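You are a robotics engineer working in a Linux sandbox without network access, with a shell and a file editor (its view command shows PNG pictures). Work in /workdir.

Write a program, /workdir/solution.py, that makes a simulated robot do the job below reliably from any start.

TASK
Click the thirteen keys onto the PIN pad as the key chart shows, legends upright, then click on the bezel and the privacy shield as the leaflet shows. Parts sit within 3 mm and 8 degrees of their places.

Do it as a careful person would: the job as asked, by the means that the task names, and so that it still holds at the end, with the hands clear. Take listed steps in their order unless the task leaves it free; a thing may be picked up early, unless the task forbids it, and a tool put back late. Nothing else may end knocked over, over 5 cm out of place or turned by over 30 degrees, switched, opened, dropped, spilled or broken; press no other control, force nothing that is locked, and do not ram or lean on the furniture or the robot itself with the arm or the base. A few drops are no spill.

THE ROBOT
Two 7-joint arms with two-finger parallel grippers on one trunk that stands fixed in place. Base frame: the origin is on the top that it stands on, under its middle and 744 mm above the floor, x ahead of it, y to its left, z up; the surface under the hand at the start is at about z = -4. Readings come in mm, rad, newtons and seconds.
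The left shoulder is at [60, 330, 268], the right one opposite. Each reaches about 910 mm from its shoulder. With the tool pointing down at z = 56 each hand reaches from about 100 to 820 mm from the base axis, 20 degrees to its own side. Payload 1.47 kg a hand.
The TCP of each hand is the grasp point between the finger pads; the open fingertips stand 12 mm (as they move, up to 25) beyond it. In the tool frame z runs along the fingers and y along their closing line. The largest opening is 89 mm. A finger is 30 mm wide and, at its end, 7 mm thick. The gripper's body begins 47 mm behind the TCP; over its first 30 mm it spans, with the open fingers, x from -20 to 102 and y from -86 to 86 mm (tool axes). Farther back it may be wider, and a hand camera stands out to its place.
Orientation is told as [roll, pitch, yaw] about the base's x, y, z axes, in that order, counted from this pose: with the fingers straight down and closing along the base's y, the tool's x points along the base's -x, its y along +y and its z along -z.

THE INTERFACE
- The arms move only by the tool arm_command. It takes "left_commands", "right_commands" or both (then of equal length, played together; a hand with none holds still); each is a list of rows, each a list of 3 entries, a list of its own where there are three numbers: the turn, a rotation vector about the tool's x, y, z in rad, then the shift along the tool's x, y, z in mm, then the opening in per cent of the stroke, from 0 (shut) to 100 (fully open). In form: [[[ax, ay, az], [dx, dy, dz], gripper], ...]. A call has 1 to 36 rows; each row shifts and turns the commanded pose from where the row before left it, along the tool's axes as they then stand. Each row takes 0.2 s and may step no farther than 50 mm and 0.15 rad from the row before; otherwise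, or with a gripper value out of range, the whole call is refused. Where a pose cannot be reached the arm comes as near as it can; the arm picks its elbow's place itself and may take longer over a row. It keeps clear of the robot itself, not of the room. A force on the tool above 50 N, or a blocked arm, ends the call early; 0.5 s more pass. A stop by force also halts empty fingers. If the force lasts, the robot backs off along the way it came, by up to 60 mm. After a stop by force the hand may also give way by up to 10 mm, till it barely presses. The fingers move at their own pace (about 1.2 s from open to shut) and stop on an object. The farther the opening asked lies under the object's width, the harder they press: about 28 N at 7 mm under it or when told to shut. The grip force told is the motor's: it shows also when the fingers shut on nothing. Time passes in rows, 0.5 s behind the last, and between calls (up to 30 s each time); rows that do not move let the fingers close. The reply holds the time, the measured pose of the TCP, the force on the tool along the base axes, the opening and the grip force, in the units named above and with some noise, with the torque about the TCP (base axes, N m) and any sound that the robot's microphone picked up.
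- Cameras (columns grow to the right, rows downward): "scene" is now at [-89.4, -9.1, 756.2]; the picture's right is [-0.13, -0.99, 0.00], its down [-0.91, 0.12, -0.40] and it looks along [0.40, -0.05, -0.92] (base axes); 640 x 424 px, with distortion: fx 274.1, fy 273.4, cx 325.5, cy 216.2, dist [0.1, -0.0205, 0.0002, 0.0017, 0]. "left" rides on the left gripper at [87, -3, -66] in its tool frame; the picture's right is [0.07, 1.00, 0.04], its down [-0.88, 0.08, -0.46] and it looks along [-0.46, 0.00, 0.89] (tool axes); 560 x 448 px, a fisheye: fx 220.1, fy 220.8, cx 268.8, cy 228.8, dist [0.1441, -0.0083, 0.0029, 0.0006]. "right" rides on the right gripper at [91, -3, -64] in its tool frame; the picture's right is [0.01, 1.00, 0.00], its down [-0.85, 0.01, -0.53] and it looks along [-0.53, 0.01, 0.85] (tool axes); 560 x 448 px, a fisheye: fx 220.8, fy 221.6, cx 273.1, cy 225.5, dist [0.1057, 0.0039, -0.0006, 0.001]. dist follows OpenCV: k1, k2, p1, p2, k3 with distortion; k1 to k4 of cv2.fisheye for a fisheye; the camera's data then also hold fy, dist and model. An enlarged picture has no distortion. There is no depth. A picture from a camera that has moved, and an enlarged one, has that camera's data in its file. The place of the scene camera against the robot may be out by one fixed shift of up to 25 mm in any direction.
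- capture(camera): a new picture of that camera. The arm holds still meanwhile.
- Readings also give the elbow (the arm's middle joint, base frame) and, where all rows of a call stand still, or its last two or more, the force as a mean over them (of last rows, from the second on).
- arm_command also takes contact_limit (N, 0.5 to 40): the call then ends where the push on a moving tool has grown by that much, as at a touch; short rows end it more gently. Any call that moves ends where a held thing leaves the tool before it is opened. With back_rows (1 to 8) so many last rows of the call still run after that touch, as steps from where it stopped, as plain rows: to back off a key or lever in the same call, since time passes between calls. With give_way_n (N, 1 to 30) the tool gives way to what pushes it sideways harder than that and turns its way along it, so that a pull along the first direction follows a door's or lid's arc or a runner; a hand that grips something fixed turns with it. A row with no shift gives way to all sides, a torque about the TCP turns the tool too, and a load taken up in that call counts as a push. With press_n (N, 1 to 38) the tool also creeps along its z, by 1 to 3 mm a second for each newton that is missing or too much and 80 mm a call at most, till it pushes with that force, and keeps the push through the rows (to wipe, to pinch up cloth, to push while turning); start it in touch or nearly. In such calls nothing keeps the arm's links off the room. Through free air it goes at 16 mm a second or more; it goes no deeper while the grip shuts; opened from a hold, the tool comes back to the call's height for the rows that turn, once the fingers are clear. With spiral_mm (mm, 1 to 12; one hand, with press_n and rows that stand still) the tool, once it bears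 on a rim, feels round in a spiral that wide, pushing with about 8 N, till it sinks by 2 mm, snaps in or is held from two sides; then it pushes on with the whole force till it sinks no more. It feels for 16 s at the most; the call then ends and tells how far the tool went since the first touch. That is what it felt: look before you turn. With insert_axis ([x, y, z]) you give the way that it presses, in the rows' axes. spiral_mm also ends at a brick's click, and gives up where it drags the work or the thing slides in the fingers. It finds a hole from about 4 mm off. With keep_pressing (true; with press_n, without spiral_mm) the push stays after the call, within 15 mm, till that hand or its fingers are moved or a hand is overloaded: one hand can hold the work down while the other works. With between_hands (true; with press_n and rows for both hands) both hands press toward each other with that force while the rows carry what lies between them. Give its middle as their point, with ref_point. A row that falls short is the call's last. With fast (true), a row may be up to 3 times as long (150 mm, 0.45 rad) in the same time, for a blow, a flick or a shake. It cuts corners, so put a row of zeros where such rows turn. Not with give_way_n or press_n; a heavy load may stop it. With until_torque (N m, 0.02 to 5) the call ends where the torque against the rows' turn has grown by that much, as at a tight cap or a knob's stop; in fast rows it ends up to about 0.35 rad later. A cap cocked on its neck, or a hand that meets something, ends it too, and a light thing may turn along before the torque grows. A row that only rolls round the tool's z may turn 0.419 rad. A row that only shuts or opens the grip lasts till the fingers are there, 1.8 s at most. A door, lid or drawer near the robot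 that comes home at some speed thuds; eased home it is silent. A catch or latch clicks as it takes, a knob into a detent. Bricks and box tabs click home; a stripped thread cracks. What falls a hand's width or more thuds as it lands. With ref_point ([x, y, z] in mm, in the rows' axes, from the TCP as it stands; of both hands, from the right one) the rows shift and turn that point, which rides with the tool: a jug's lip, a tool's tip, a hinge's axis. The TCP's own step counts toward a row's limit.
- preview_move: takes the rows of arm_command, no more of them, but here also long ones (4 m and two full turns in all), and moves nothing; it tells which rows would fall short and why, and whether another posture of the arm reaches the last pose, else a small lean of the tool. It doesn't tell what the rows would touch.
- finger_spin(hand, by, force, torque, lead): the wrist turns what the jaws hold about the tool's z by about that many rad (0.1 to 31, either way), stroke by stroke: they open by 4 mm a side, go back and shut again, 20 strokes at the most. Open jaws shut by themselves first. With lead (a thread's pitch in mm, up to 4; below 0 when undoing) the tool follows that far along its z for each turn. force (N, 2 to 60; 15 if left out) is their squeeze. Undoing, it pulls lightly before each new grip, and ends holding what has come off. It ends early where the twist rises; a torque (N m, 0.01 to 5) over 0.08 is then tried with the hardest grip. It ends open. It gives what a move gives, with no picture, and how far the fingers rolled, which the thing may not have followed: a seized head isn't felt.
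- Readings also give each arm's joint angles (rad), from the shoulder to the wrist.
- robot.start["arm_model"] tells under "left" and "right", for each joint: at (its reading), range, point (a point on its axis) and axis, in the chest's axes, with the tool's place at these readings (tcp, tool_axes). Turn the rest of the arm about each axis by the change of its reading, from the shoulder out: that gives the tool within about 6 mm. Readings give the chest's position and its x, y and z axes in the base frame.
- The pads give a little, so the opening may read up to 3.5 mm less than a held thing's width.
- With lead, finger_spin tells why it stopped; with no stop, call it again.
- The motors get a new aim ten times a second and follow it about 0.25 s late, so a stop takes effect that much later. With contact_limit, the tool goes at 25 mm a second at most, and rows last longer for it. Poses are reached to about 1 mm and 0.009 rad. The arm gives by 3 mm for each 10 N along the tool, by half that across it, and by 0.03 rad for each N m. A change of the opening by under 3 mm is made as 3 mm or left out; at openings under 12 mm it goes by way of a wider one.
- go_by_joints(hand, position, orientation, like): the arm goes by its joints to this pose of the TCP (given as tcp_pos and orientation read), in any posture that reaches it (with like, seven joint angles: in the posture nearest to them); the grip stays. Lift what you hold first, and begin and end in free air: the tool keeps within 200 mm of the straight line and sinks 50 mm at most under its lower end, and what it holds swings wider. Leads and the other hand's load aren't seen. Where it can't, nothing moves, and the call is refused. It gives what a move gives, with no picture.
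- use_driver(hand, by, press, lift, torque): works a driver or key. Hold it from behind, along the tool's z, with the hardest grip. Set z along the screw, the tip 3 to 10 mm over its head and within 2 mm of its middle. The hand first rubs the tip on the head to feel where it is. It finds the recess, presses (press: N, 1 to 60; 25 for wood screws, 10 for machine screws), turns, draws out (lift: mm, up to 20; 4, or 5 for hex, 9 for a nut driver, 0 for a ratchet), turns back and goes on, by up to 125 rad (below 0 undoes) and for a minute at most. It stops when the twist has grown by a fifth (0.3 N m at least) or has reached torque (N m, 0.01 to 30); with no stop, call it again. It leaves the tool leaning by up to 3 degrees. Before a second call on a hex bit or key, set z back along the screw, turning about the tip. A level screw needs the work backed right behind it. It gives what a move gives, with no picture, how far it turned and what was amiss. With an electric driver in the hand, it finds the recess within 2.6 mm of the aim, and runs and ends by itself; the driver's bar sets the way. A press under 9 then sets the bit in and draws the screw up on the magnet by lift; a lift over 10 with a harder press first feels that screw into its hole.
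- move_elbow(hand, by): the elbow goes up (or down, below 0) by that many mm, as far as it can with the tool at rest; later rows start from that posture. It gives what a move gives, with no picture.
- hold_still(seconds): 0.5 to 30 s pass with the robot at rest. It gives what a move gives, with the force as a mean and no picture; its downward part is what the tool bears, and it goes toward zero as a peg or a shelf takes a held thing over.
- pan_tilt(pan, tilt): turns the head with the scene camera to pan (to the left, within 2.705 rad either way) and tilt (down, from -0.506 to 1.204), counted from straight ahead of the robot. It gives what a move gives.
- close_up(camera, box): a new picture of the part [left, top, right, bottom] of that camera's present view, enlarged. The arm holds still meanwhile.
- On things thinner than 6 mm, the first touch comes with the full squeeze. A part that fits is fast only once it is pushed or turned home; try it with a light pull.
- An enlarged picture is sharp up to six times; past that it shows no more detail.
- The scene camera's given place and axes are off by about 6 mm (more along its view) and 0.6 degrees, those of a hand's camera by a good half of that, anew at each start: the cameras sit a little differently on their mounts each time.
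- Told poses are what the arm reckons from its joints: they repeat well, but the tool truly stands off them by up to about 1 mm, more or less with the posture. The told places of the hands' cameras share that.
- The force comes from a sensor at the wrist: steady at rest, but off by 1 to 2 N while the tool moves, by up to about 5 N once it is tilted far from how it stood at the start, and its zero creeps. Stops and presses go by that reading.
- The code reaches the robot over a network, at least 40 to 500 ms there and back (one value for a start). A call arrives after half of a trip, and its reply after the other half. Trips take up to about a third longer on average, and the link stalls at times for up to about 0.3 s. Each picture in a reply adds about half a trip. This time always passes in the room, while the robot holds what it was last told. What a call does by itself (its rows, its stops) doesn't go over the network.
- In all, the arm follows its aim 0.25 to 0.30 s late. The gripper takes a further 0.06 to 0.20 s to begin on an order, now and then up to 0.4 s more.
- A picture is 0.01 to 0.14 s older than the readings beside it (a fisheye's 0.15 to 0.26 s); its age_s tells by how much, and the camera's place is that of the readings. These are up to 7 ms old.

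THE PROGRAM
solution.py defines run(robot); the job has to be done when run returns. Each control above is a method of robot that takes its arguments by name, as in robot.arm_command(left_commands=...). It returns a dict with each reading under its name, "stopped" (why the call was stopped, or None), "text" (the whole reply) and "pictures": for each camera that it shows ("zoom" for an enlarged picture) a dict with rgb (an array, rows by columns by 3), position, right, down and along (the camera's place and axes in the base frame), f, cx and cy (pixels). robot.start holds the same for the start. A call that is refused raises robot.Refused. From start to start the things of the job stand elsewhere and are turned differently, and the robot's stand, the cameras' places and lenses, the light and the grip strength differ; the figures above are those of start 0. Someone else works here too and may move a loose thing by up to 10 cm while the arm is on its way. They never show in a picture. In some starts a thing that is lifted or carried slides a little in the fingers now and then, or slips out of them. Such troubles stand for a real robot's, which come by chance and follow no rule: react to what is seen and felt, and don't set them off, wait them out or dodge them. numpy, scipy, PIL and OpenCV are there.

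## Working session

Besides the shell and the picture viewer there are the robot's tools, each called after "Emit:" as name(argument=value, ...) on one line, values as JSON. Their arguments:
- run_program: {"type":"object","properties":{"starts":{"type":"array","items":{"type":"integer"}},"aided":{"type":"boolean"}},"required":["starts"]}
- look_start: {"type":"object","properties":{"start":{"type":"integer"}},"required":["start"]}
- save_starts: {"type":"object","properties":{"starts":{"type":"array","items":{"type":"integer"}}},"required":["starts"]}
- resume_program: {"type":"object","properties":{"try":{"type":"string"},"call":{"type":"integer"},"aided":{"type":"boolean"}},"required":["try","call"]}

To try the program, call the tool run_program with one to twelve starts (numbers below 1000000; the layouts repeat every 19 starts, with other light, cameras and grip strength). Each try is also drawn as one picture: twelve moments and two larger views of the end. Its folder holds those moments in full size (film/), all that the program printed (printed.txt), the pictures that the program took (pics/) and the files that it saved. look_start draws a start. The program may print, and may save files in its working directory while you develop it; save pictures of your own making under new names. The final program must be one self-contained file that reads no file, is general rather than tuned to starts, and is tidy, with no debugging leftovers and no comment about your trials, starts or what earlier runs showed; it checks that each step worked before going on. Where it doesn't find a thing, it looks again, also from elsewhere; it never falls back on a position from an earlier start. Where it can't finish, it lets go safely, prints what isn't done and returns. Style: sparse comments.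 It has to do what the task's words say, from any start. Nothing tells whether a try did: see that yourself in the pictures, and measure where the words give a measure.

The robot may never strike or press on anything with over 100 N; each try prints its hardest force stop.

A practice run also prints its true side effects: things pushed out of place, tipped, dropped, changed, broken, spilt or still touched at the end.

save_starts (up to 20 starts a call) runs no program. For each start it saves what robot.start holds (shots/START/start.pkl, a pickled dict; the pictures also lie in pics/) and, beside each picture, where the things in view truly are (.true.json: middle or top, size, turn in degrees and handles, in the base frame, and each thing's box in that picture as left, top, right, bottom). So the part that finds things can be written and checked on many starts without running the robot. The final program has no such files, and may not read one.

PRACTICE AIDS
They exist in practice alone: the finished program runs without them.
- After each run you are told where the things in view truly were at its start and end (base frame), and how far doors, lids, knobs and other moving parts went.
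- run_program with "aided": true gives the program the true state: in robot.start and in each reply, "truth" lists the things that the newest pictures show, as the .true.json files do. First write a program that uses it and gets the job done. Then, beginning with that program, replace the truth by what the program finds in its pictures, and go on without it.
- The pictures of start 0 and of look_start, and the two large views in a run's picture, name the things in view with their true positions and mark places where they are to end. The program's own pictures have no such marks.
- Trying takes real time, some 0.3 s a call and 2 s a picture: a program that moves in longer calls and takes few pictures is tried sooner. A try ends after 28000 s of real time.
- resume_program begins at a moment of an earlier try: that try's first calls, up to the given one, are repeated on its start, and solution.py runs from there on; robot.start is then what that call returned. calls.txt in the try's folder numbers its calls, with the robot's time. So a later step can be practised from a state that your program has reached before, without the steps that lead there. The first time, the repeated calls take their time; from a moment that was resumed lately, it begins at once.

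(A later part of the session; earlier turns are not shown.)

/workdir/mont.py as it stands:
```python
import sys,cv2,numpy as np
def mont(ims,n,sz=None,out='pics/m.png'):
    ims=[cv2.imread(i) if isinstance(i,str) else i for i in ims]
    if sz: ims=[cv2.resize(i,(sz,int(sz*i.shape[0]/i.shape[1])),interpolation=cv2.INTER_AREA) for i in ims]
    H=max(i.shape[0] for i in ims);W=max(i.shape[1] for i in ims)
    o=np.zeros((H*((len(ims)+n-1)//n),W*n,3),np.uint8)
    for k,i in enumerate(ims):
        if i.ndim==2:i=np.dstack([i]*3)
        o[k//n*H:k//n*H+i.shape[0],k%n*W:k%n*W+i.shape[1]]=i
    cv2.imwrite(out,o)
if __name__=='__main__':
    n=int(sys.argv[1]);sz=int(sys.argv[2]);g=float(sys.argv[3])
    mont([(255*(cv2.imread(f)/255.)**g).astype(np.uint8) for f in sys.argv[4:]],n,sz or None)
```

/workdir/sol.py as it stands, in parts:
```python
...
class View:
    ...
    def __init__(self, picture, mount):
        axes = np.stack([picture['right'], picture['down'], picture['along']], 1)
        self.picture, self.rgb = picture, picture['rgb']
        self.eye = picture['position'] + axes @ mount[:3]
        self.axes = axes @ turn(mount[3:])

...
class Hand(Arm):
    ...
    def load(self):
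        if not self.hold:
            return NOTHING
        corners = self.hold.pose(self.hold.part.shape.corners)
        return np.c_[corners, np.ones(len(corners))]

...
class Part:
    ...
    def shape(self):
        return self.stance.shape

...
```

Emit:
run_program(starts=[9,10,11,12,13,14,15,16,17,18])

```text
start 9: the program ran to its end; ended at 5287 s after 2544 calls; force stops 0; side effects: none; picture: runs/018_start9/film.png
truly, at the start (base frame, mm): number one key middle [324.0, -266.0, 4.0], turned 170.0 degrees; number two key middle [307.0, -223.0, 4.0], turned 101.0 degrees; number three key middle [81.0, 96.0, 4.0], turned -1.0 degrees; number four key middle [400.0, 84.0, 4.0], turned -150.0 degrees; number five key middle [257.0, 320.0, 4.0], turned -58.0 degrees; number six key middle [54.0, -229.0, 4.0], turned 87.0 degrees; number seven key middle [206.0, -119.0, 4.0], turned 27.0 degrees; number eight key middle [-5.0, -92.0, 4.0], turned 59.0 degrees; number nine key middle [133.0, 281.0, 4.0], turned -9.0 degrees; number zero key middle [178.0, 182.0, 4.0], turned -159.0 degrees; cancel key middle [244.0, -277.0, 4.0], turned -101.0 degrees; clear key middle [187.0, 139.0, 4.0], turned 25.0 degrees; enter key middle [171.0, -16.0, 4.0], turned 109.0 degrees; key bezel middle [330.0, 239.0, 7.0], turned -116.0 degrees; privacy shield middle [375.0, -144.0, 17.0], turned 35.0 degrees; key chart middle [527.0, 266.0, 131.0], turned -96.0 degrees
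truly, at the end (base frame, mm): number one key middle [308.0, 53.0, 35.0], turned -88.0 degrees; number two key middle [309.0, 31.0, 35.0], turned -88.0 degrees; number three key middle [310.0, 9.0, 35.0], turned -88.0 degrees; number four key middle [291.0, 52.0, 35.0], turned -88.0 degrees; number five key middle [292.0, 30.0, 35.0], turned -89.0 degrees; number six key middle [293.0, 8.0, 35.0], turned -88.0 degrees; number seven key middle [274.0, 52.0, 35.0], turned -86.0 degrees; number eight key middle [-5.0, -92.0, 4.0], turned 59.0 degrees; number nine key middle [133.0, 281.0, 4.0], turned -9.0 degrees; number zero key middle [258.0, 29.0, 35.0], turned -88.0 degrees; cancel key middle [240.0, 50.0, 35.0], turned -87.0 degrees; clear key middle [241.0, 28.0, 35.0], turned -89.0 degrees; enter key middle [242.0, 6.0, 35.0], turned -89.0 degrees; key bezel middle [330.0, 239.0, 7.0], turned -116.0 degrees; privacy shield middle [375.0, -144.0, 17.0], turned 35.0 degrees; carton of lens covers middle [593.0, -468.0, 136.0], turned -85.0 degrees
Stopped: the key 8 is nowhere to be seen. Not fitted: key 8, key 9, bezel, shield

start 10: the program ran to its end; ended at 3849 s after 2077 calls; force stops 0; side effects: none; picture: runs/018_start10/film.png
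truly, at the start (base frame, mm): number one key middle [391.0, 227.0, 2.0], turned -98.0 degrees; number two key middle [245.0, 387.0, 2.0], turned -16.0 degrees; number three key middle [251.0, -137.0, 2.0], turned 142.0 degrees; number four key middle [380.0, -58.0, 2.0], turned -76.0 degrees; number five key middle [40.0, -91.0, 2.0], turned -79.0 degrees; number six key middle [261.0, 303.0, 2.0], turned -19.0 degrees; number seven key middle [360.0, -225.0, 2.0], turned 97.0 degrees; number eight key middle [286.0, -113.0, 2.0], turned 127.0 degrees; number nine key middle [175.0, 140.0, 2.0], turned 75.0 degrees; number zero key middle [257.0, -342.0, 2.0], turned 56.0 degrees; cancel key middle [179.0, -17.0, 2.0], turned 8.0 degrees; clear key middle [428.0, 296.0, 2.0], turned 50.0 degrees; enter key middle [158.0, 266.0, 2.0], turned -45.0 degrees; key bezel middle [300.0, 199.0, 4.0], turned 92.0 degrees; privacy shield middle [380.0, -130.0, 14.0], turned -72.0 degrees; carton of lens covers middle [569.0, -484.0, 134.0], turned -85.0 degrees
truly, at the end (base frame, mm): number one key middle [328.0, 75.0, 33.0], turned -92.0 degrees; number two key middle [327.0, 53.0, 33.0], turned -93.0 degrees; number three key middle [326.0, 31.0, 33.0], turned -93.0 degrees; number four key middle [311.0, 76.0, 33.0], turned -93.0 degrees; number five key middle [310.0, 54.0, 33.0], turned -92.0 degrees; number six key middle [309.0, 32.0, 33.0], turned -91.0 degrees; number seven key middle [294.0, 77.0, 33.0], turned -94.0 degrees; number eight key middle [293.0, 55.0, 33.0], turned -93.0 degrees; number nine key middle [292.0, 33.0, 33.0], turned -93.0 degrees; number zero key middle [276.0, 56.0, 33.0], turned -95.0 degrees; cancel key middle [260.0, 78.0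, 33.0], turned -93.0 degrees; clear key middle [259.0, 56.0, 33.0], turned -93.0 degrees; enter key middle [258.0, 34.0, 33.0], turned -93.0 degrees; key bezel middle [295.0, 55.0, 34.0], turned -93.0 degrees; privacy shield middle [300.0, 55.0, 50.0], turned -92.0 degrees; carton of lens covers middle [569.0, -484.0, 134.0], turned -85.0 degrees
truly, parts that move: first receipt printer turns from 0 (shut) to 40 (open) degrees: -0 at the start, -0 to -0 on the way, -0 at the end

start 11: the program ran to its end; ended at 1129 s after 666 calls; force stops 0; side effects: none; picture: runs/018_start11/film.png
truly, at the start (base frame, mm): number one key middle [448.0, -244.0, 3.0], turned 56.0 degrees; number two key middle [256.0, -215.0, 3.0], turned 44.0 degrees; number three key middle [460.0, 183.0, 3.0], turned -74.0 degrees; number four key middle [281.0, -111.0, 3.0], turned 167.0 degrees; number five key middle [412.0, -317.0, 3.0], turned -62.0 degrees; number six key middle [411.0, -156.0, 3.0], turned -35.0 degrees; number seven key middle [293.0, -253.0, 3.0], turned -32.0 degrees; number eight key middle [236.0, -38.0, 3.0], turned 68.0 degrees; number nine key middle [340.0, -121.0, 3.0], turned 172.0 degrees; number zero key middle [402.0, -248.0, 3.0], turned -88.0 degrees; cancel key middle [502.0, 51.0, 3.0], turned -108.0 degrees; clear key middle [330.0, -212.0, 3.0], turned -174.0 degrees; enter key middle [131.0, -229.0, 3.0], turned 90.0 degrees; key bezel middle [275.0, 291.0, 5.0], turned 66.0 degrees; privacy shield middle [218.0, -354.0, 15.0], turned 157.0 degrees; carton of lens covers middle [532.0, -562.0, 135.0], turned -132.0 degrees
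truly, at the end (base frame, mm): number one key middle [394.0, -1.0, 34.0], turned -101.0 degrees; number two key middle [390.0, -23.0, 34.0], turned -101.0 degrees; number three key middle [386.0, -44.0, 34.0], turned -102.0 degrees; number four key middle [378.0, 2.0, 34.0], turned -103.0 degrees; number five key middle [373.0, -19.0, 34.0], turned -101.0 degrees; number six key middle [369.0, -41.0, 34.0], turned -101.0 degrees; number seven key middle [361.0, 6.0, 34.0], turned -102.0 degrees; number eight key middle [357.0, -16.0, 34.0], turned -102.0 degrees; number nine key middle [352.0, -38.0, 34.0], turned -102.0 degrees; number zero key middle [340.0, -13.0, 34.0], turned -102.0 degrees; cancel key middle [328.0, 12.0, 34.0], turned -102.0 degrees; clear key middle [323.0, -9.0, 34.0], turned -102.0 degrees; enter key middle [319.0, -31.0, 34.0], turned -102.0 degrees; key bezel middle [359.0, -16.0, 35.0], turned -101.0 degrees; privacy shield middle [364.0, -17.0, 52.0], turned -101.0 degrees; carton of lens covers middle [532.0, -562.0, 135.0], turned -132.0 degrees

start 12: the program ran to its end; ended at 1158 s after 765 calls; force stops 0; side effects: none; picture: runs/018_start12/film.png
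truly, at the start (base frame, mm): number one key middle [246.0, 37.0, -2.0], turned -37.0 degrees; number two key middle [187.0, -37.0, -2.0], turned -88.0 degrees; number three key middle [443.0, -411.0, -2.0], turned 171.0 degrees; number four key middle [244.0, 221.0, -2.0], turned 73.0 degrees; number five key middle [335.0, -155.0, -2.0], turned -75.0 degrees; number six key middle [138.0, 100.0, -2.0], turned 176.0 degrees; number seven key middle [236.0, -109.0, -2.0], turned 138.0 degrees; number eight key middle [202.0, -136.0, -2.0], turned -20.0 degrees; number nine key middle [295.0, 62.0, -2.0], turned -4.0 degrees; number zero key middle [129.0, -30.0, -2.0], turned -92.0 degrees; cancel key middle [423.0, -149.0, -2.0], turned 134.0 degrees; clear key middle [352.0, -225.0, -2.0], turned 20.0 degrees; enter key middle [178.0, -351.0, -2.0], turned -68.0 degrees; key bezel middle [362.0, 159.0, 1.0], turned 96.0 degrees; privacy shield middle [167.0, -433.0, 11.0], turned -64.0 degrees; key chart middle [559.0, 212.0, 125.0], turned -93.0 degrees
truly, at the end (base frame, mm): number one key middle [355.0, -40.0, 29.0], turned -85.0 degrees; number two key middle [357.0, -62.0, 29.0], turned -86.0 degrees; number three key middle [359.0, -84.0, 29.0], turned -86.0 degrees; number four key middle [338.0, -41.0, 29.0], turned -85.0 degrees; number five key middle [340.0, -63.0, 29.0], turned -85.0 degrees; number six key middle [342.0, -85.0, 29.0], turned -84.0 degrees; number seven key middle [321.0, -42.0, 29.0], turned -85.0 degrees; number eight key middle [323.0, -64.0, 29.0], turned -85.0 degrees; number nine key middle [325.0, -86.0, 29.0], turned -83.0 degrees; number zero key middle [306.0, -66.0, 29.0], turned -85.0 degrees; cancel key middle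 [287.0, -45.0, 29.0], turned -85.0 degrees; clear key middle [289.0, -67.0, 29.0], turned -85.0 degrees; enter key middle [291.0, -89.0, 29.0], turned -87.0 degrees; key bezel middle [325.0, -64.0, 31.0], turned -86.0 degrees; privacy shield middle [330.0, -64.0, 47.0], turned -86.0 degrees

start 13: the program ran to its end; ended at 255 s after 132 calls; force stops 1, the hardest at 60 N; side effects: none; picture: runs/018_start13/film.png
truly, at the start (base frame, mm): number one key middle [296.0, 318.0, 2.0], turned 25.0 degrees; number two key middle [384.0, 80.0, 2.0], turned 20.0 degrees; number three key middle [297.0, 203.0, 2.0], turned 63.0 degrees; number four key middle [266.0, 119.0, 2.0], turned -14.0 degrees; number five key middle [175.0, -221.0, 2.0], turned 87.0 degrees; number six key middle [243.0, -134.0, 2.0], turned -159.0 degrees; number seven key middle [179.0, -167.0, 2.0], turned -109.0 degrees; number eight key middle [202.0, 88.0, 2.0], turned -125.0 degrees; number nine key middle [176.0, 183.0, 2.0], turned -172.0 degrees; number zero key middle [251.0, 208.0, 2.0], turned 24.0 degrees; cancel key middle [117.0, -75.0, 2.0], turned 123.0 degrees; clear key middle [85.0, -3.0, 2.0], turned -15.0 degrees; enter key middle [16.0, -202.0, 2.0], turned -110.0 degrees; key bezel middle [63.0, 111.0, 4.0], turned 172.0 degrees; privacy shield middle [241.0, -306.0, 14.0], turned 94.0 degrees; key chart middle [551.0, 135.0, 129.0], turned -107.0 degrees
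truly, at the end (base frame, mm): number one key middle [296.0, 318.0, 2.0], turned 25.0 degrees; number two key middle [384.0, 80.0, 2.0], turned 20.0 degrees; number three key middle [297.0, 203.0, 2.0], turned 63.0 degrees; number four key middle [266.0, 119.0, 2.0], turned -14.0 degrees; number five key middle [175.0, -221.0, 2.0], turned 87.0 degrees; number six key middle [243.0, -134.0, 2.0], turned -159.0 degrees; number seven key middle [179.0, -167.0, 2.0], turned -109.0 degrees; number eight key middle [202.0, 88.0, 2.0], turned -125.0 degrees; number nine key middle [176.0, 183.0, 2.0], turned -172.0 degrees; number zero key middle [251.0, 208.0, 2.0], turned 24.0 degrees; cancel key middle [117.0, -75.0, 2.0], turned 123.0 degrees; clear key middle [85.0, -3.0, 2.0], turned -15.0 degrees; enter key middle [16.0, -202.0, 2.0], turned -110.0 degrees; key bezel middle [63.0, 111.0, 4.0], turned 172.0 degrees; privacy shield middle [241.0, -306.0, 14.0], turned 94.0 degrees; carton of lens covers middle [415.0, -603.0, 134.0], turned -111.0 degrees
Stopped: the right arm was stopped on its way. Not fitted: key 1, key 2, key 3, key 4, key 5, key 6, key 7, key 8, key 9, key 0, key CANCEL, key CLEAR, key ENTER, bezel, shield

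start 14: the program ran to its end; ended at 1251 s after 690 calls; force stops 0; side effects: none; picture: runs/018_start14/film.png
truly, at the start (base frame, mm): number one key middle [468.0, 404.0, 0.0], turned -28.0 degrees; number two key middle [359.0, 43.0, 0.0], turned -152.0 degrees; number three key middle [242.0, 130.0, 0.0], turned 32.0 degrees; number four key middle [283.0, -106.0, 0.0], turned 17.0 degrees; number five key middle [298.0, -166.0, 0.0], turned 1.0 degrees; number six key middle [165.0, 359.0, 0.0], turned -150.0 degrees; number seven key middle [163.0, 81.0, 0.0], turned 89.0 degrees; number eight key middle [305.0, 41.0, 0.0], turned 145.0 degrees; number nine key middle [311.0, 276.0, 0.0], turned -148.0 degrees; number zero key middle [253.0, -38.0, 0.0], turned 175.0 degrees; cancel key middle [328.0, 450.0, 0.0], turned -69.0 degrees; clear key middle [415.0, 384.0, 0.0], turned 9.0 degrees; enter key middle [244.0, -209.0, 0.0], turned 79.0 degrees; key bezel middle [409.0, 276.0, 3.0], turned 82.0 degrees; privacy shield middle [444.0, -12.0, 13.0], turned -127.0 degrees; key chart middle [664.0, 337.0, 127.0], turned -99.0 degrees
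truly, at the end (base frame, mm): number one key middle [422.0, 150.0, 31.0], turned -99.0 degrees; number two key middle [419.0, 128.0, 31.0], turned -98.0 degrees; number three key middle [416.0, 106.0, 31.0], turned -99.0 degrees; number four key middle [406.0, 152.0, 31.0], turned -98.0 degrees; number five key middle [402.0, 130.0, 31.0], turned -98.0 degrees; number six key middle [399.0, 109.0, 31.0], turned -100.0 degrees; number seven key middle [389.0, 155.0, 31.0], turned -99.0 degrees; number eight key middle [385.0, 133.0, 31.0], turned -100.0 degrees; number nine key middle [382.0, 111.0, 31.0], turned -100.0 degrees; number zero key middle [369.0, 136.0, 31.0], turned -97.0 degrees; cancel key middle [355.0, 160.0, 31.0], turned -99.0 degrees; clear key middle [352.0, 138.0, 31.0], turned -99.0 degrees; enter key middle [349.0, 116.0, 31.0], turned -98.0 degrees; key bezel middle [387.0, 133.0, 33.0], turned -99.0 degrees; privacy shield middle [392.0, 132.0, 49.0], turned -99.0 degrees; carton of lens covers middle [620.0, -415.0, 132.0], turned -113.0 degrees

start 15: the program ran to its end; ended at 998 s after 660 calls; force stops 0; side effects: none; picture: runs/018_start15/film.png
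truly, at the start (base frame, mm): number one key middle [394.0, 119.0, 0.0], turned -84.0 degrees; number two key middle [326.0, 261.0, 0.0], turned -62.0 degrees; number three key middle [303.0, -142.0, 0.0], turned 28.0 degrees; number four key middle [257.0, -7.0, 0.0], turned -41.0 degrees; number five key middle [186.0, -86.0, 0.0], turned -1.0 degrees; number six key middle [304.0, -182.0, 0.0], turned 108.0 degrees; number seven key middle [290.0, 148.0, 0.0], turned 53.0 degrees; number eight key middle [339.0, -102.0, 0.0], turned 177.0 degrees; number nine key middle [330.0, -287.0, 0.0], turned -39.0 degrees; number zero key middle [118.0, -63.0, 0.0], turned -155.0 degrees; cancel key middle [173.0, -22.0, 0.0], turned -59.0 degrees; clear key middle [280.0, -227.0, 0.0], turned 171.0 degrees; enter key middle [364.0, 91.0, 0.0], turned -63.0 degrees; key bezel middle [183.0, 79.0, 2.0], turned 175.0 degrees; privacy shield middle [424.0, -146.0, 12.0], turned 136.0 degrees; key chart middle [538.0, 278.0, 127.0], turned -76.0 degrees
truly, at the end (base frame, mm): number one key middle [383.0, 10.0, 31.0], turned -87.0 degrees; number two key middle [384.0, -12.0, 31.0], turned -87.0 degrees; number three key middle [385.0, -34.0, 31.0], turned -88.0 degrees; number four key middle [366.0, 9.0, 31.0], turned -89.0 degrees; number five key middle [367.0, -13.0, 31.0], turned -90.0 degrees; number six key middle [368.0, -35.0, 31.0], turned -88.0 degrees; number seven key middle [349.0, 9.0, 31.0], turned -86.0 degrees; number eight key middle [350.0, -13.0, 31.0], turned -87.0 degrees; number nine key middle [351.0, -35.0, 31.0], turned -88.0 degrees; number zero key middle [333.0, -14.0, 31.0], turned -88.0 degrees; cancel key middle [315.0, 7.0, 31.0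], turned -89.0 degrees; clear key middle [316.0, -15.0, 31.0], turned -88.0 degrees; enter key middle [317.0, -37.0, 31.0], turned -89.0 degrees; key bezel middle [352.0, -13.0, 32.0], turned -88.0 degrees; privacy shield middle [357.0, -13.0, 49.0], turned -88.0 degrees

start 16: the program ran to its end; ended at 1189 s after 667 calls; force stops 0; side effects: none; picture: runs/018_start16/film.png
truly, at the start (base frame, mm): number one key middle [216.0, -294.0, 5.0], turned -5.0 degrees; number two key middle [455.0, -89.0, 5.0], turned -89.0 degrees; number three key middle [373.0, -282.0, 5.0], turned 59.0 degrees; number four key middle [424.0, -346.0, 5.0], turned 155.0 degrees; number five key middle [278.0, 287.0, 5.0], turned -56.0 degrees; number six key middle [464.0, -133.0, 5.0], turned -164.0 degrees; number seven key middle [273.0, 176.0, 5.0], turned -85.0 degrees; number eight key middle [301.0, 105.0, 5.0], turned 106.0 degrees; number nine key middle [219.0, -60.0, 5.0], turned 1.0 degrees; number zero key middle [171.0, 303.0, 5.0], turned -50.0 degrees; cancel key middle [107.0, -237.0, 5.0], turned -116.0 degrees; clear key middle [362.0, -70.0, 5.0], turned -53.0 degrees; enter key middle [187.0, 20.0, 5.0], turned -69.0 degrees; key bezel middle [350.0, 186.0, 8.0], turned 87.0 degrees; privacy shield middle [295.0, -200.0, 18.0], turned -164.0 degrees; key chart middle [568.0, 266.0, 132.0], turned -81.0 degrees
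truly, at the end (base frame, mm): number one key middle [363.0, 44.0, 36.0], turned -79.0 degrees; number two key middle [368.0, 22.0, 36.0], turned -79.0 degrees; number three key middle [372.0, 0.0, 36.0], turned -80.0 degrees; number four key middle [347.0, 40.0, 36.0], turned -80.0 degrees; number five key middle [351.0, 19.0, 36.0], turned -79.0 degrees; number six key middle [356.0, -3.0, 36.0], turned -77.0 degrees; number seven key middle [330.0, 37.0, 36.0], turned -77.0 degrees; number eight key middle [335.0, 15.0, 36.0], turned -78.0 degrees; number nine key middle [339.0, -6.0, 36.0], turned -79.0 degrees; number zero key middle [318.0, 12.0, 36.0], turned -79.0 degrees; cancel key middle [297.0, 30.0, 36.0], turned -80.0 degrees; clear key middle [301.0, 8.0, 36.0], turned -80.0 degrees; enter key middle [306.0, -13.0, 36.0], turned -77.0 degrees; key bezel middle [336.0, 16.0, 38.0], turned -79.0 degrees; privacy shield middle [341.0, 17.0, 54.0], turned -79.0 degrees

start 17: the program ran to its end; ended at 8388 s after 3660 calls; force stops 0; side effects: none; picture: runs/018_start17/film.png
truly, at the start (base frame, mm): number one key middle [222.0, -71.0, 2.0], turned -116.0 degrees; number two key middle [463.0, -93.0, 2.0], turned -11.0 degrees; number three key middle [380.0, 383.0, 2.0], turned 10.0 degrees; number four key middle [293.0, 220.0, 2.0], turned 140.0 degrees; number five key middle [501.0, 141.0, 2.0], turned -12.0 degrees; number six key middle [287.0, 181.0, 2.0], turned -121.0 degrees; number seven key middle [218.0, 368.0, 2.0], turned 132.0 degrees; number eight key middle [123.0, 193.0, 2.0], turned -88.0 degrees; number nine key middle [509.0, 360.0, 2.0], turned -66.0 degrees; number zero key middle [432.0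, 563.0, 2.0], turned -136.0 degrees; cancel key middle [538.0, 188.0, 2.0], turned 39.0 degrees; clear key middle [230.0, 92.0, 2.0], turned 140.0 degrees; enter key middle [420.0, 440.0, 2.0], turned -75.0 degrees; key bezel middle [202.0, 290.0, 5.0], turned 88.0 degrees; privacy shield middle [368.0, -18.0, 15.0], turned 110.0 degrees; key chart middle [657.0, 403.0, 129.0], turned -107.0 degrees
truly, at the end (base frame, mm): number one key middle [429.0, 249.0, 33.0], turned -97.0 degrees; number two key middle [426.0, 227.0, 33.0], turned -97.0 degrees; number three key middle [423.0, 200.0, 36.0], turned -100.0 degrees; number four key middle [412.0, 251.0, 33.0], turned -99.0 degrees; number five key middle [409.0, 229.0, 33.0], turned -98.0 degrees; number six key middle [406.0, 207.0, 33.0], turned -97.0 degrees; number seven key middle [395.0, 253.0, 33.0], turned -96.0 degrees; number eight key middle [392.0, 231.0, 33.0], turned -97.0 degrees; number nine key middle [389.0, 209.0, 33.0], turned -99.0 degrees; number zero key middle [375.0, 233.0, 33.0], turned -98.0 degrees; cancel key middle [361.0, 257.0, 33.0], turned -98.0 degrees; clear key middle [358.0, 235.0, 33.0], turned -99.0 degrees; enter key middle [356.0, 213.0, 33.0], turned -98.0 degrees; key bezel middle [202.0, 290.0, 5.0], turned 88.0 degrees; privacy shield middle [368.0, -18.0, 15.0], turned 110.0 degrees; carton of foam pads middle [615.0, -478.0, 134.0], turned -103.0 degrees
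truly, parts that move: first receipt printer turns from 0 (shut) to 40 (open) degrees: -0 at the start, -0 to -0 on the way, -0 at the end; second receipt printer turns from 0 (shut) to 40 (open) degrees: -0 at the start, -0 to -0 on the way, -0 at the end
Stopped: the key 3 is nowhere to be seen. Not fitted: key 3, bezel, shield

start 18: the program ran to its end; ended at 1215 s after 703 calls; force stops 0; side effects: none; picture: runs/018_start18/film.png
truly, at the start (base frame, mm): number one key middle [396.0, -53.0, 4.0], turned 81.0 degrees; number two key middle [444.0, -126.0, 4.0], turned -36.0 degrees; number three key middle [355.0, -156.0, 4.0], turned 120.0 degrees; number four key middle [418.0, -195.0, 4.0], turned 32.0 degrees; number five key middle [475.0, 141.0, 4.0], turned 85.0 degrees; number six key middle [394.0, -11.0, 4.0], turned 28.0 degrees; number seven key middle [269.0, 241.0, 4.0], turned -29.0 degrees; number eight key middle [357.0, 236.0, 4.0], turned -26.0 degrees; number nine key middle [147.0, 252.0, 4.0], turned -1.0 degrees; number zero key middle [255.0, 184.0, 4.0], turned 66.0 degrees; cancel key middle [310.0, 153.0, 4.0], turned 2.0 degrees; clear key middle [183.0, 201.0, 4.0], turned -32.0 degrees; enter key middle [509.0, -60.0, 4.0], turned -3.0 degrees; key bezel middle [314.0, 364.0, 7.0], turned -40.0 degrees; privacy shield middle [217.0, 18.0, 17.0], turned -162.0 degrees; pin pad leaflet middle [652.0, -94.0, 131.0], turned -86.0 degrees
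truly, at the end (base frame, mm): number one key middle [387.0, 102.0, 35.0], turned -87.0 degrees; number two key middle [388.0, 80.0, 35.0], turned -88.0 degrees; number three key middle [390.0, 58.0, 35.0], turned -86.0 degrees; number four key middle [370.0, 101.0, 35.0], turned -87.0 degrees; number five key middle [371.0, 79.0, 35.0], turned -88.0 degrees; number six key middle [373.0, 57.0, 35.0], turned -88.0 degrees; number seven key middle [353.0, 100.0, 35.0], turned -88.0 degrees; number eight key middle [354.0, 78.0, 35.0], turned -87.0 degrees; number nine key middle [356.0, 56.0, 35.0], turned -89.0 degrees; number zero key middle [337.0, 77.0, 35.0], turned -84.0 degrees; cancel key middle [319.0, 98.0, 35.0], turned -87.0 degrees; clear key middle [320.0, 76.0, 35.0], turned -88.0 degrees; enter key middle [322.0, 54.0, 35.0], turned -87.0 degrees; key bezel middle [356.0, 78.0, 37.0], turned -87.0 degrees; privacy shield middle [361.0, 79.0, 53.0], turned -87.0 degrees
```

View /workdir/runs/018_start13/film.png

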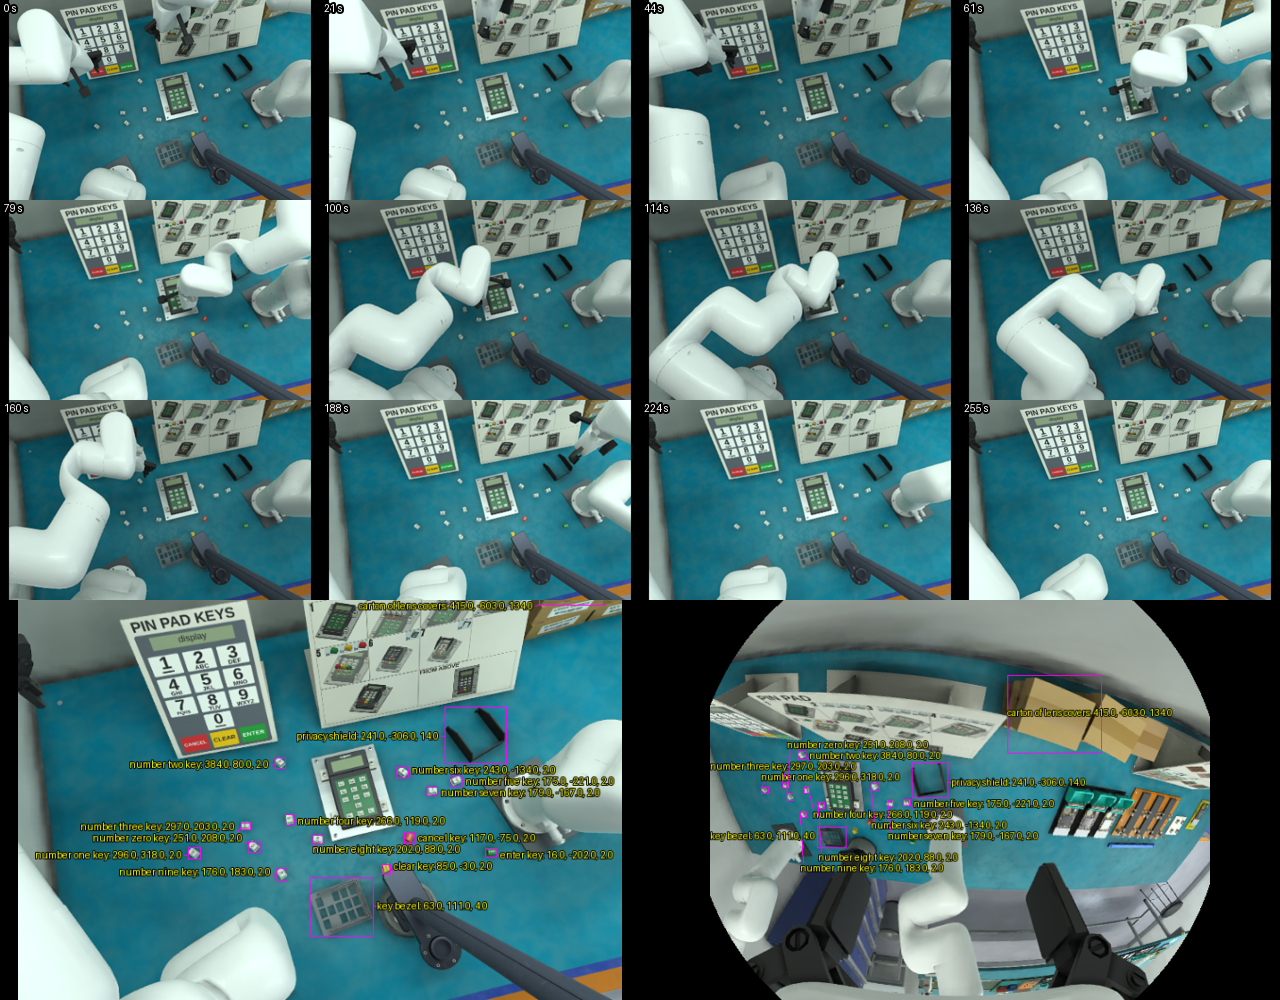

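```bash
cd /workdir && cp -r src src_v5 && ls runs/018_start13 runs/018_start13/pics | head -90 && cut -c1-220 runs/018_start13/calls.txt | head -140; cat tv.py rec.py
```

```text
runs/018_start13:
calls.txt
film
film.png
pics
printed.txt
solution.py

runs/018_start13/pics:
000_left.json
000_left.png
000_right.json
000_right.png
000_scene.json
000_scene.png
005_right.json
005_right.png
008_right.json
008_right.png
010_right.json
010_right.png
016_left.json
016_left.png
019_left.json
019_left.png
021_left.json
021_left.png
027_zoom.json
027_zoom.png
031_zoom.json
031_zoom.png
036_zoom.json
036_zoom.png
040_zoom.json
040_zoom.png
043_zoom.json
043_zoom.png
060_zoom.json
060_zoom.png
065_zoom.json
065_zoom.png
068_zoom.json
068_zoom.png
072_zoom.json
072_zoom.png
076_zoom.json
076_zoom.png
079_zoom.json
079_zoom.png
092_zoom.json
092_zoom.png
096_zoom.json
096_zoom.png
099_zoom.json
099_zoom.png
103_zoom.json
103_zoom.png
104_zoom.json
104_zoom.png
107_zoom.json
107_zoom.png
115_zoom.json
115_zoom.png
118_zoom.json
118_zoom.png
123_zoom.json
123_zoom.png
124_zoom.json
124_zoom.png
127_zoom.json
127_zoom.png
128_zoom.json
128_zoom.png
129_zoom.json
129_zoom.png
133_zoom.json
133_zoom.png
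137_zoom.json
137_zoom.png
144_right.json
144_right.png
146_right.json
146_right.png
149_right.json
149_right.png
152_left.json
152_left.png
154_left.json
154_left.png
157_left.json
1 1.4 s arm_command
2 5.1 s go_by_joints
3 8.6 s arm_command
4 8.8 s capture
5 14.8 s arm_command
6 15.1 s capture
7 18.7 s arm_command
8 18.9 s capture
9 20.7 s arm_command
10 24.8 s go_by_joints
11 28.2 s arm_command
12 28.4 s capture
13 34.4 s arm_command
14 34.6 s capture
15 38.2 s arm_command
16 38.5 s capture
17 43.6 s preview_move
18 45.6 s arm_command
19 45.9 s preview_move
20 47.9 s arm_command
21 48.2 s close_up
22 49.4 s preview_move
23 51.8 s arm_command
24 52.1 s close_up
25 54.5 s go_by_joints
26 54.7 s preview_move
27 56.2 s arm_command
28 56.4 s close_up
29 57.6 s preview_move
30 60.8 s arm_command
31 61.1 s close_up
32 62.2 s preview_move
33 65.4 s arm_command
34 65.7 s close_up
35 66.8 s preview_move
36 70.1 s arm_command
37 73.3 s arm_command
38 77.9 s arm_command
39 78.9 s arm_command
40 81.6 s arm_command
41 83.2 s arm_command
42 86.4 s preview_move
43 90.7 s arm_command
44 91.0 s preview_move
45 94.8 s arm_command
46 95.0 s close_up
47 97.4 s go_by_joints
48 97.7 s preview_move
49 100.1 s arm_command
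50 100.4 s close_up
51 101.4 s preview_move
52 104.3 s arm_command
53 104.5 s close_up
54 105.7 s preview_move
55 109.0 s arm_command
56 109.2 s close_up
57 110.5 s preview_move
58 113.7 s arm_command
59 114.0 s close_up
60 115.2 s preview_move
61 118.4 s arm_command
62 118.7 s close_up
63 119.9 s preview_move
64 125.4 s arm_command
65 128.6 s arm_command
66 132.0 s arm_command
67 133.1 s arm_command
68 135.7 s arm_command
69 137.1 s arm_command
70 140.5 s preview_move
71 142.5 s arm_command
72 142.8 s close_up
73 143.8 s preview_move
74 146.5 s arm_command
75 146.7 s close_up
76 147.7 s preview_move
77 149.5 s arm_command
78 149.8 s close_up
79 151.6 s preview_move
80 154.2 s arm_command
81 154.4 s close_up
82 156.0 s close_up
83 156.9 s preview_move
84 159.5 s arm_command
85 159.8 s close_up
86 160.3 s preview_move
87 163.6 s arm_command
88 165.4 s go_by_joints
89 165.7 s preview_move
90 168.7 s arm_command
91 169.0 s close_up
92 170.6 s preview_move
93 173.0 s arm_command
94 173.4 s close_up
95 176.0 s go_by_joints
96 176.3 s preview_move
97 178.6 s arm_command
98 178.9 s close_up
99 181.1 s close_up
100 182.0 s preview_move
101 185.4 s arm_command
102 185.7 s close_up
103 187.1 s close_up
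104 188.2 s close_up
105 189.1 s preview_move
106 192.5 s arm_command
107 192.8 s close_up
108 193.5 s preview_move
109 199.9 s arm_command
110 200.2 s close_up
111 200.7 s preview_move
112 207.5 s arm_command
113 208.5 s arm_command
114 210.8 s go_by_joints
115 214.2 s arm_command
116 214.4 s capture
117 220.4 s arm_command
118 220.7 s capture
119 224.2 s arm_command
120 224.5 s capture
121 226.2 s go_by_joints
122 229.8 s arm_command
123 230.0 s capture
124 236.0 s arm_command
125 236.2 s capture
126 239.8 s arm_command
127 240.1 s capture
128 245.2 s preview_move
129 249.3 s arm_command
130 251.0 s go_by_joints
131 251.3 s preview_move
132 255.1 s arm_command
from sol import *
import pickle,time,json
from mont import mont
np.set_printoptions(suppress=True,linewidth=200)
def load(f): return pickle.load(open(f,'rb'))
def draw(v,shape,pose,g=.6):
    im=(255*(v.rgb[...,::-1]/255.)**g).astype(np.uint8).copy()
    for u,w in v.project(pose(shape.seen_from(pose.inverse()(v.eye))[0])): cv2.circle(im,(int(round(u)),int(round(w))),1,(255,0,255),-1)
    return im
def S(p): return f'{p.p.round(2)} {np.degrees(p.yaw):.1f} tilt {np.degrees(p.R[:2,2]).round(1)}'
if __name__=='__main__':
    cal=np.load('cal0r.npy')[:6];d='runs/003_start0/';print(cal)
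    for nm,sh,c,n,m in[('pad',PAD,(325,10,26),8,cal),('bez',BEZEL,(120,-45,-4.3),6,cal),('sh',SHIELD,(380,180,-4.3),6,np.zeros(6))]:
        for i in range(n):
            v=View(load(d+f'{nm}{i}.pkl'),m);t=time.time()
            r=search_shape(v,sh,np.array(c,float),35,np.radians(range(0,360,4)));t1=time.time()
            f=[fit_shape(v,sh,g,3,5) for _,g in r]
            print(nm,i,[round(a,2) for a,_ in r],[round(float(a),2) for a,_ in f],S(max(f,key=lambda a:a[0])[1]),round(t1-t,2),round(time.time()-t1,2))
    T={t['name'].split()[-2]:t for t in json.load(open('shots/0/pics/000_scene.true.json'))['things']}
    for n in'two four nine eight'.split():
        for k in('key_%s','%s_hover','%s_held'):
            v=View(load(('runs/003_start0/' if k[0]=='k' else 'runs/005_start0/')+k%n+'.pkl'),cal);t=time.time()
            s,name,p=read_key(v,Pose([*T[n]['centre'][:2],-4.3]),7);t1=time.time()
            q,p2=fit_shape(v,KEY,p,.4,2)
            print(n,k,round(s,2),name,S(p),'|',round(q,2),S(p2),round(t1-t,2))
import glob,os
def getlog(d):
    L=load(d+'/log.pkl');fs=sorted(f for f in glob.glob(d+'/pics/*.png') if not os.path.basename(f).startswith('000_'))
    fs.sort(key=lambda f:int(os.path.basename(f).split('_')[0]));it=iter(fs)
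    for k,(n,a,r) in enumerate(L):
        for c,p in (r.get('pictures') or {}).items():
            p['file']=f'{d}/pics/000_{c}.png' if k==0 else next(it,None)
            if p['file']: p['rgb']=cv2.imread(p['file'])[...,::-1].copy()
    return L
NAMES=dict(zip('one two three four five six seven eight nine zero cancel clear enter key privacy'.split(),list(CHART)+['bezel','shield']))
def tname(t):
    n=t['name']
    return NAMES.get(n.split()[-2]) if n.endswith((' key','bezel','shield')) else None
def truth(r): return {tname(t):t for t in r.get('truth') or [] if tname(t)}
def tpose(t): return Pose.flat([*t['centre'][:2],t['foot_top_z'][0]],np.radians(t['yaw']))
def at(L,t,name='close_up'):
    st={}
    for k,(n,a,r) in enumerate(L):
        st.update(r)
        if n==name and st['t']>=t: return k
def pic(L,k): return next(iter(L[k][2]['pictures'].values()))
def gam(p,g=.7): return (255*(p['rgb'][...,::-1]/255.)**g).astype(np.uint8)


_run = run


def run(robot):
    import pickle, time, traceback
    log = []

    def strip(r):
        r = dict(r)
        r['pictures'] = {k: {a: b for a, b in v.items() if a != 'rgb'} for k, v in (r.get('pictures') or {}).items()}
        return r

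    class Rec:
        start, Refused = robot.start, robot.Refused
        count = 0

        def __getattr__(self, name):
            def f(**a):
                Rec.count += 1
                try:
                    r = getattr(robot, name)(**a)
                except robot.Refused as e:
                    log.append((name, a, {'refused': str(e)}))
                    raise
                log.append((name, a, strip(r)))
                return r
            return f
    log.append(('start', {}, strip(robot.start)))
    t0, c0 = time.time(), time.process_time()
    import io, contextlib
    out = io.StringIO()
    try:
        with contextlib.redirect_stdout(out):
            _run(Rec())
    except Exception:
        print(traceback.format_exc()[-1200:])
        raise
    finally:
        open('out.txt', 'w').write(out.getvalue())
        print(*[l for l in out.getvalue().splitlines() if l.startswith(('Stopped', 'Not '))])
        pickle.dump(log, open('log.pkl', 'wb'))
        print('calls', len(log), 'real %.0f cpu %.0f' % (time.time() - t0, time.process_time() - c0))
```

```bash
cd /workdir && cat mont.py && cat > t23.py <<'EOF'
import sys,glob,json,os
import numpy as np,cv2
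from mont import mont
d=sys.argv[1];a,b=int(sys.argv[2]),int(sys.argv[3]);st=int(sys.argv[4]) if len(sys.argv)>4 else 1
fs=sorted(glob.glob(f'runs/{d}/pics/*.png'),key=lambda f:int(os.path.basename(f).split('_')[0]))
fs=[f for f in fs if not os.path.basename(f).startswith('000_')]
calls=[l.split() for l in open(f'runs/{d}/calls.txt')]
pc=[c for c in calls if c[3] in('capture','close_up')]
ims=[]
for f,c in [(f,c) for f,c in zip(fs,pc) if a<=int(c[0])<=b][::st]:
    j=json.load(open(f[:-4]+'.json'))
    print(c[0],c[1],os.path.basename(f),np.round(j['position']),np.round(j['along'],2))
    im=(255*(cv2.imread(f)/255.)**.7).astype(np.uint8);im=cv2.resize(im,(400,400*im.shape[0]//im.shape[1]))
    cv2.putText(im,c[0],(5,25),0,.8,(0,255,255),2);ims.append(im)
if 0<len(ims)<=30: mont(ims)
EOF
python3 t23.py 018_start13 85 130
```

```text
import sys,cv2,numpy as np
def mont(ims,n,sz=None,out='pics/m.png'):
    ims=[cv2.imread(i) if isinstance(i,str) else i for i in ims]
    if sz: ims=[cv2.resize(i,(sz,int(sz*i.shape[0]/i.shape[1])),interpolation=cv2.INTER_AREA) for i in ims]
    H=max(i.shape[0] for i in ims);W=max(i.shape[1] for i in ims)
    o=np.zeros((H*((len(ims)+n-1)//n),W*n,3),np.uint8)
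    for k,i in enumerate(ims):
        if i.ndim==2:i=np.dstack([i]*3)
        o[k//n*H:k//n*H+i.shape[0],k%n*W:k%n*W+i.shape[1]]=i
    cv2.imwrite(out,o)
if __name__=='__main__':
    n=int(sys.argv[1]);sz=int(sys.argv[2]);g=float(sys.argv[3])
    mont([(255*(cv2.imread(f)/255.)**g).astype(np.uint8) for f in sys.argv[4:]],n,sz or None)
85 159.8 107_zoom.png [422.  52. 286.] [-0.43  0.29 -0.86]
91 169.0 115_zoom.png [ 334. -407.  284.] [-0.49  0.09 -0.87]
94 173.4 118_zoom.png [ 238. -143.  286.] [-0.31 -0.39 -0.87]
98 178.9 123_zoom.png [ 83.  43. 283.] [ 0.02 -0.5  -0.87]
99 181.1 124_zoom.png [ 83.  43. 283.] [ 0.02 -0.5  -0.87]
102 185.7 127_zoom.png [ 285. -301.  285.] [-0.48 -0.1  -0.87]
103 187.1 128_zoom.png [ 285. -301.  285.] [-0.48 -0.1  -0.87]
104 188.2 129_zoom.png [ 285. -301.  285.] [-0.48 -0.1  -0.87]
107 192.8 133_zoom.png [  -5. -116.  285.] [ 0.19 -0.47 -0.86]
110 200.2 137_zoom.png [ -16. -485.  394.] [ 0.18  0.46 -0.87]
116 214.4 144_right.png [ 473. -344.  404.] [-0.04 -0.49 -0.87]
118 220.7 146_right.png [ 441. -512.  405.] [ 0.1   0.49 -0.87]
120 224.5 149_right.png [ 543. -454.  411.] [-0.47  0.1  -0.88]
123 230.0 152_left.png [378. 450. 565.] [ 0.14 -0.49 -0.86]
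125 236.2 154_left.png [393. 276. 565.] [-0.02  0.51 -0.86]
127 240.1 157_left.png [484. 373. 566.] [-0.51 -0.09 -0.86]Traceback (most recent call last):
  File "/workdir/t23.py", line 15, in <module>
    if 0<len(ims)<=30: mont(ims)
                       ~~~~^^^^^
TypeError: mont() missing 1 required positional argument: 'n'
```

```bash
cd /workdir && sed -i 's/mont(ims)/mont(ims,4)/' t23.py && python3 t23.py 018_start13 85 120 >/dev/null
```

```text
(no output)
```

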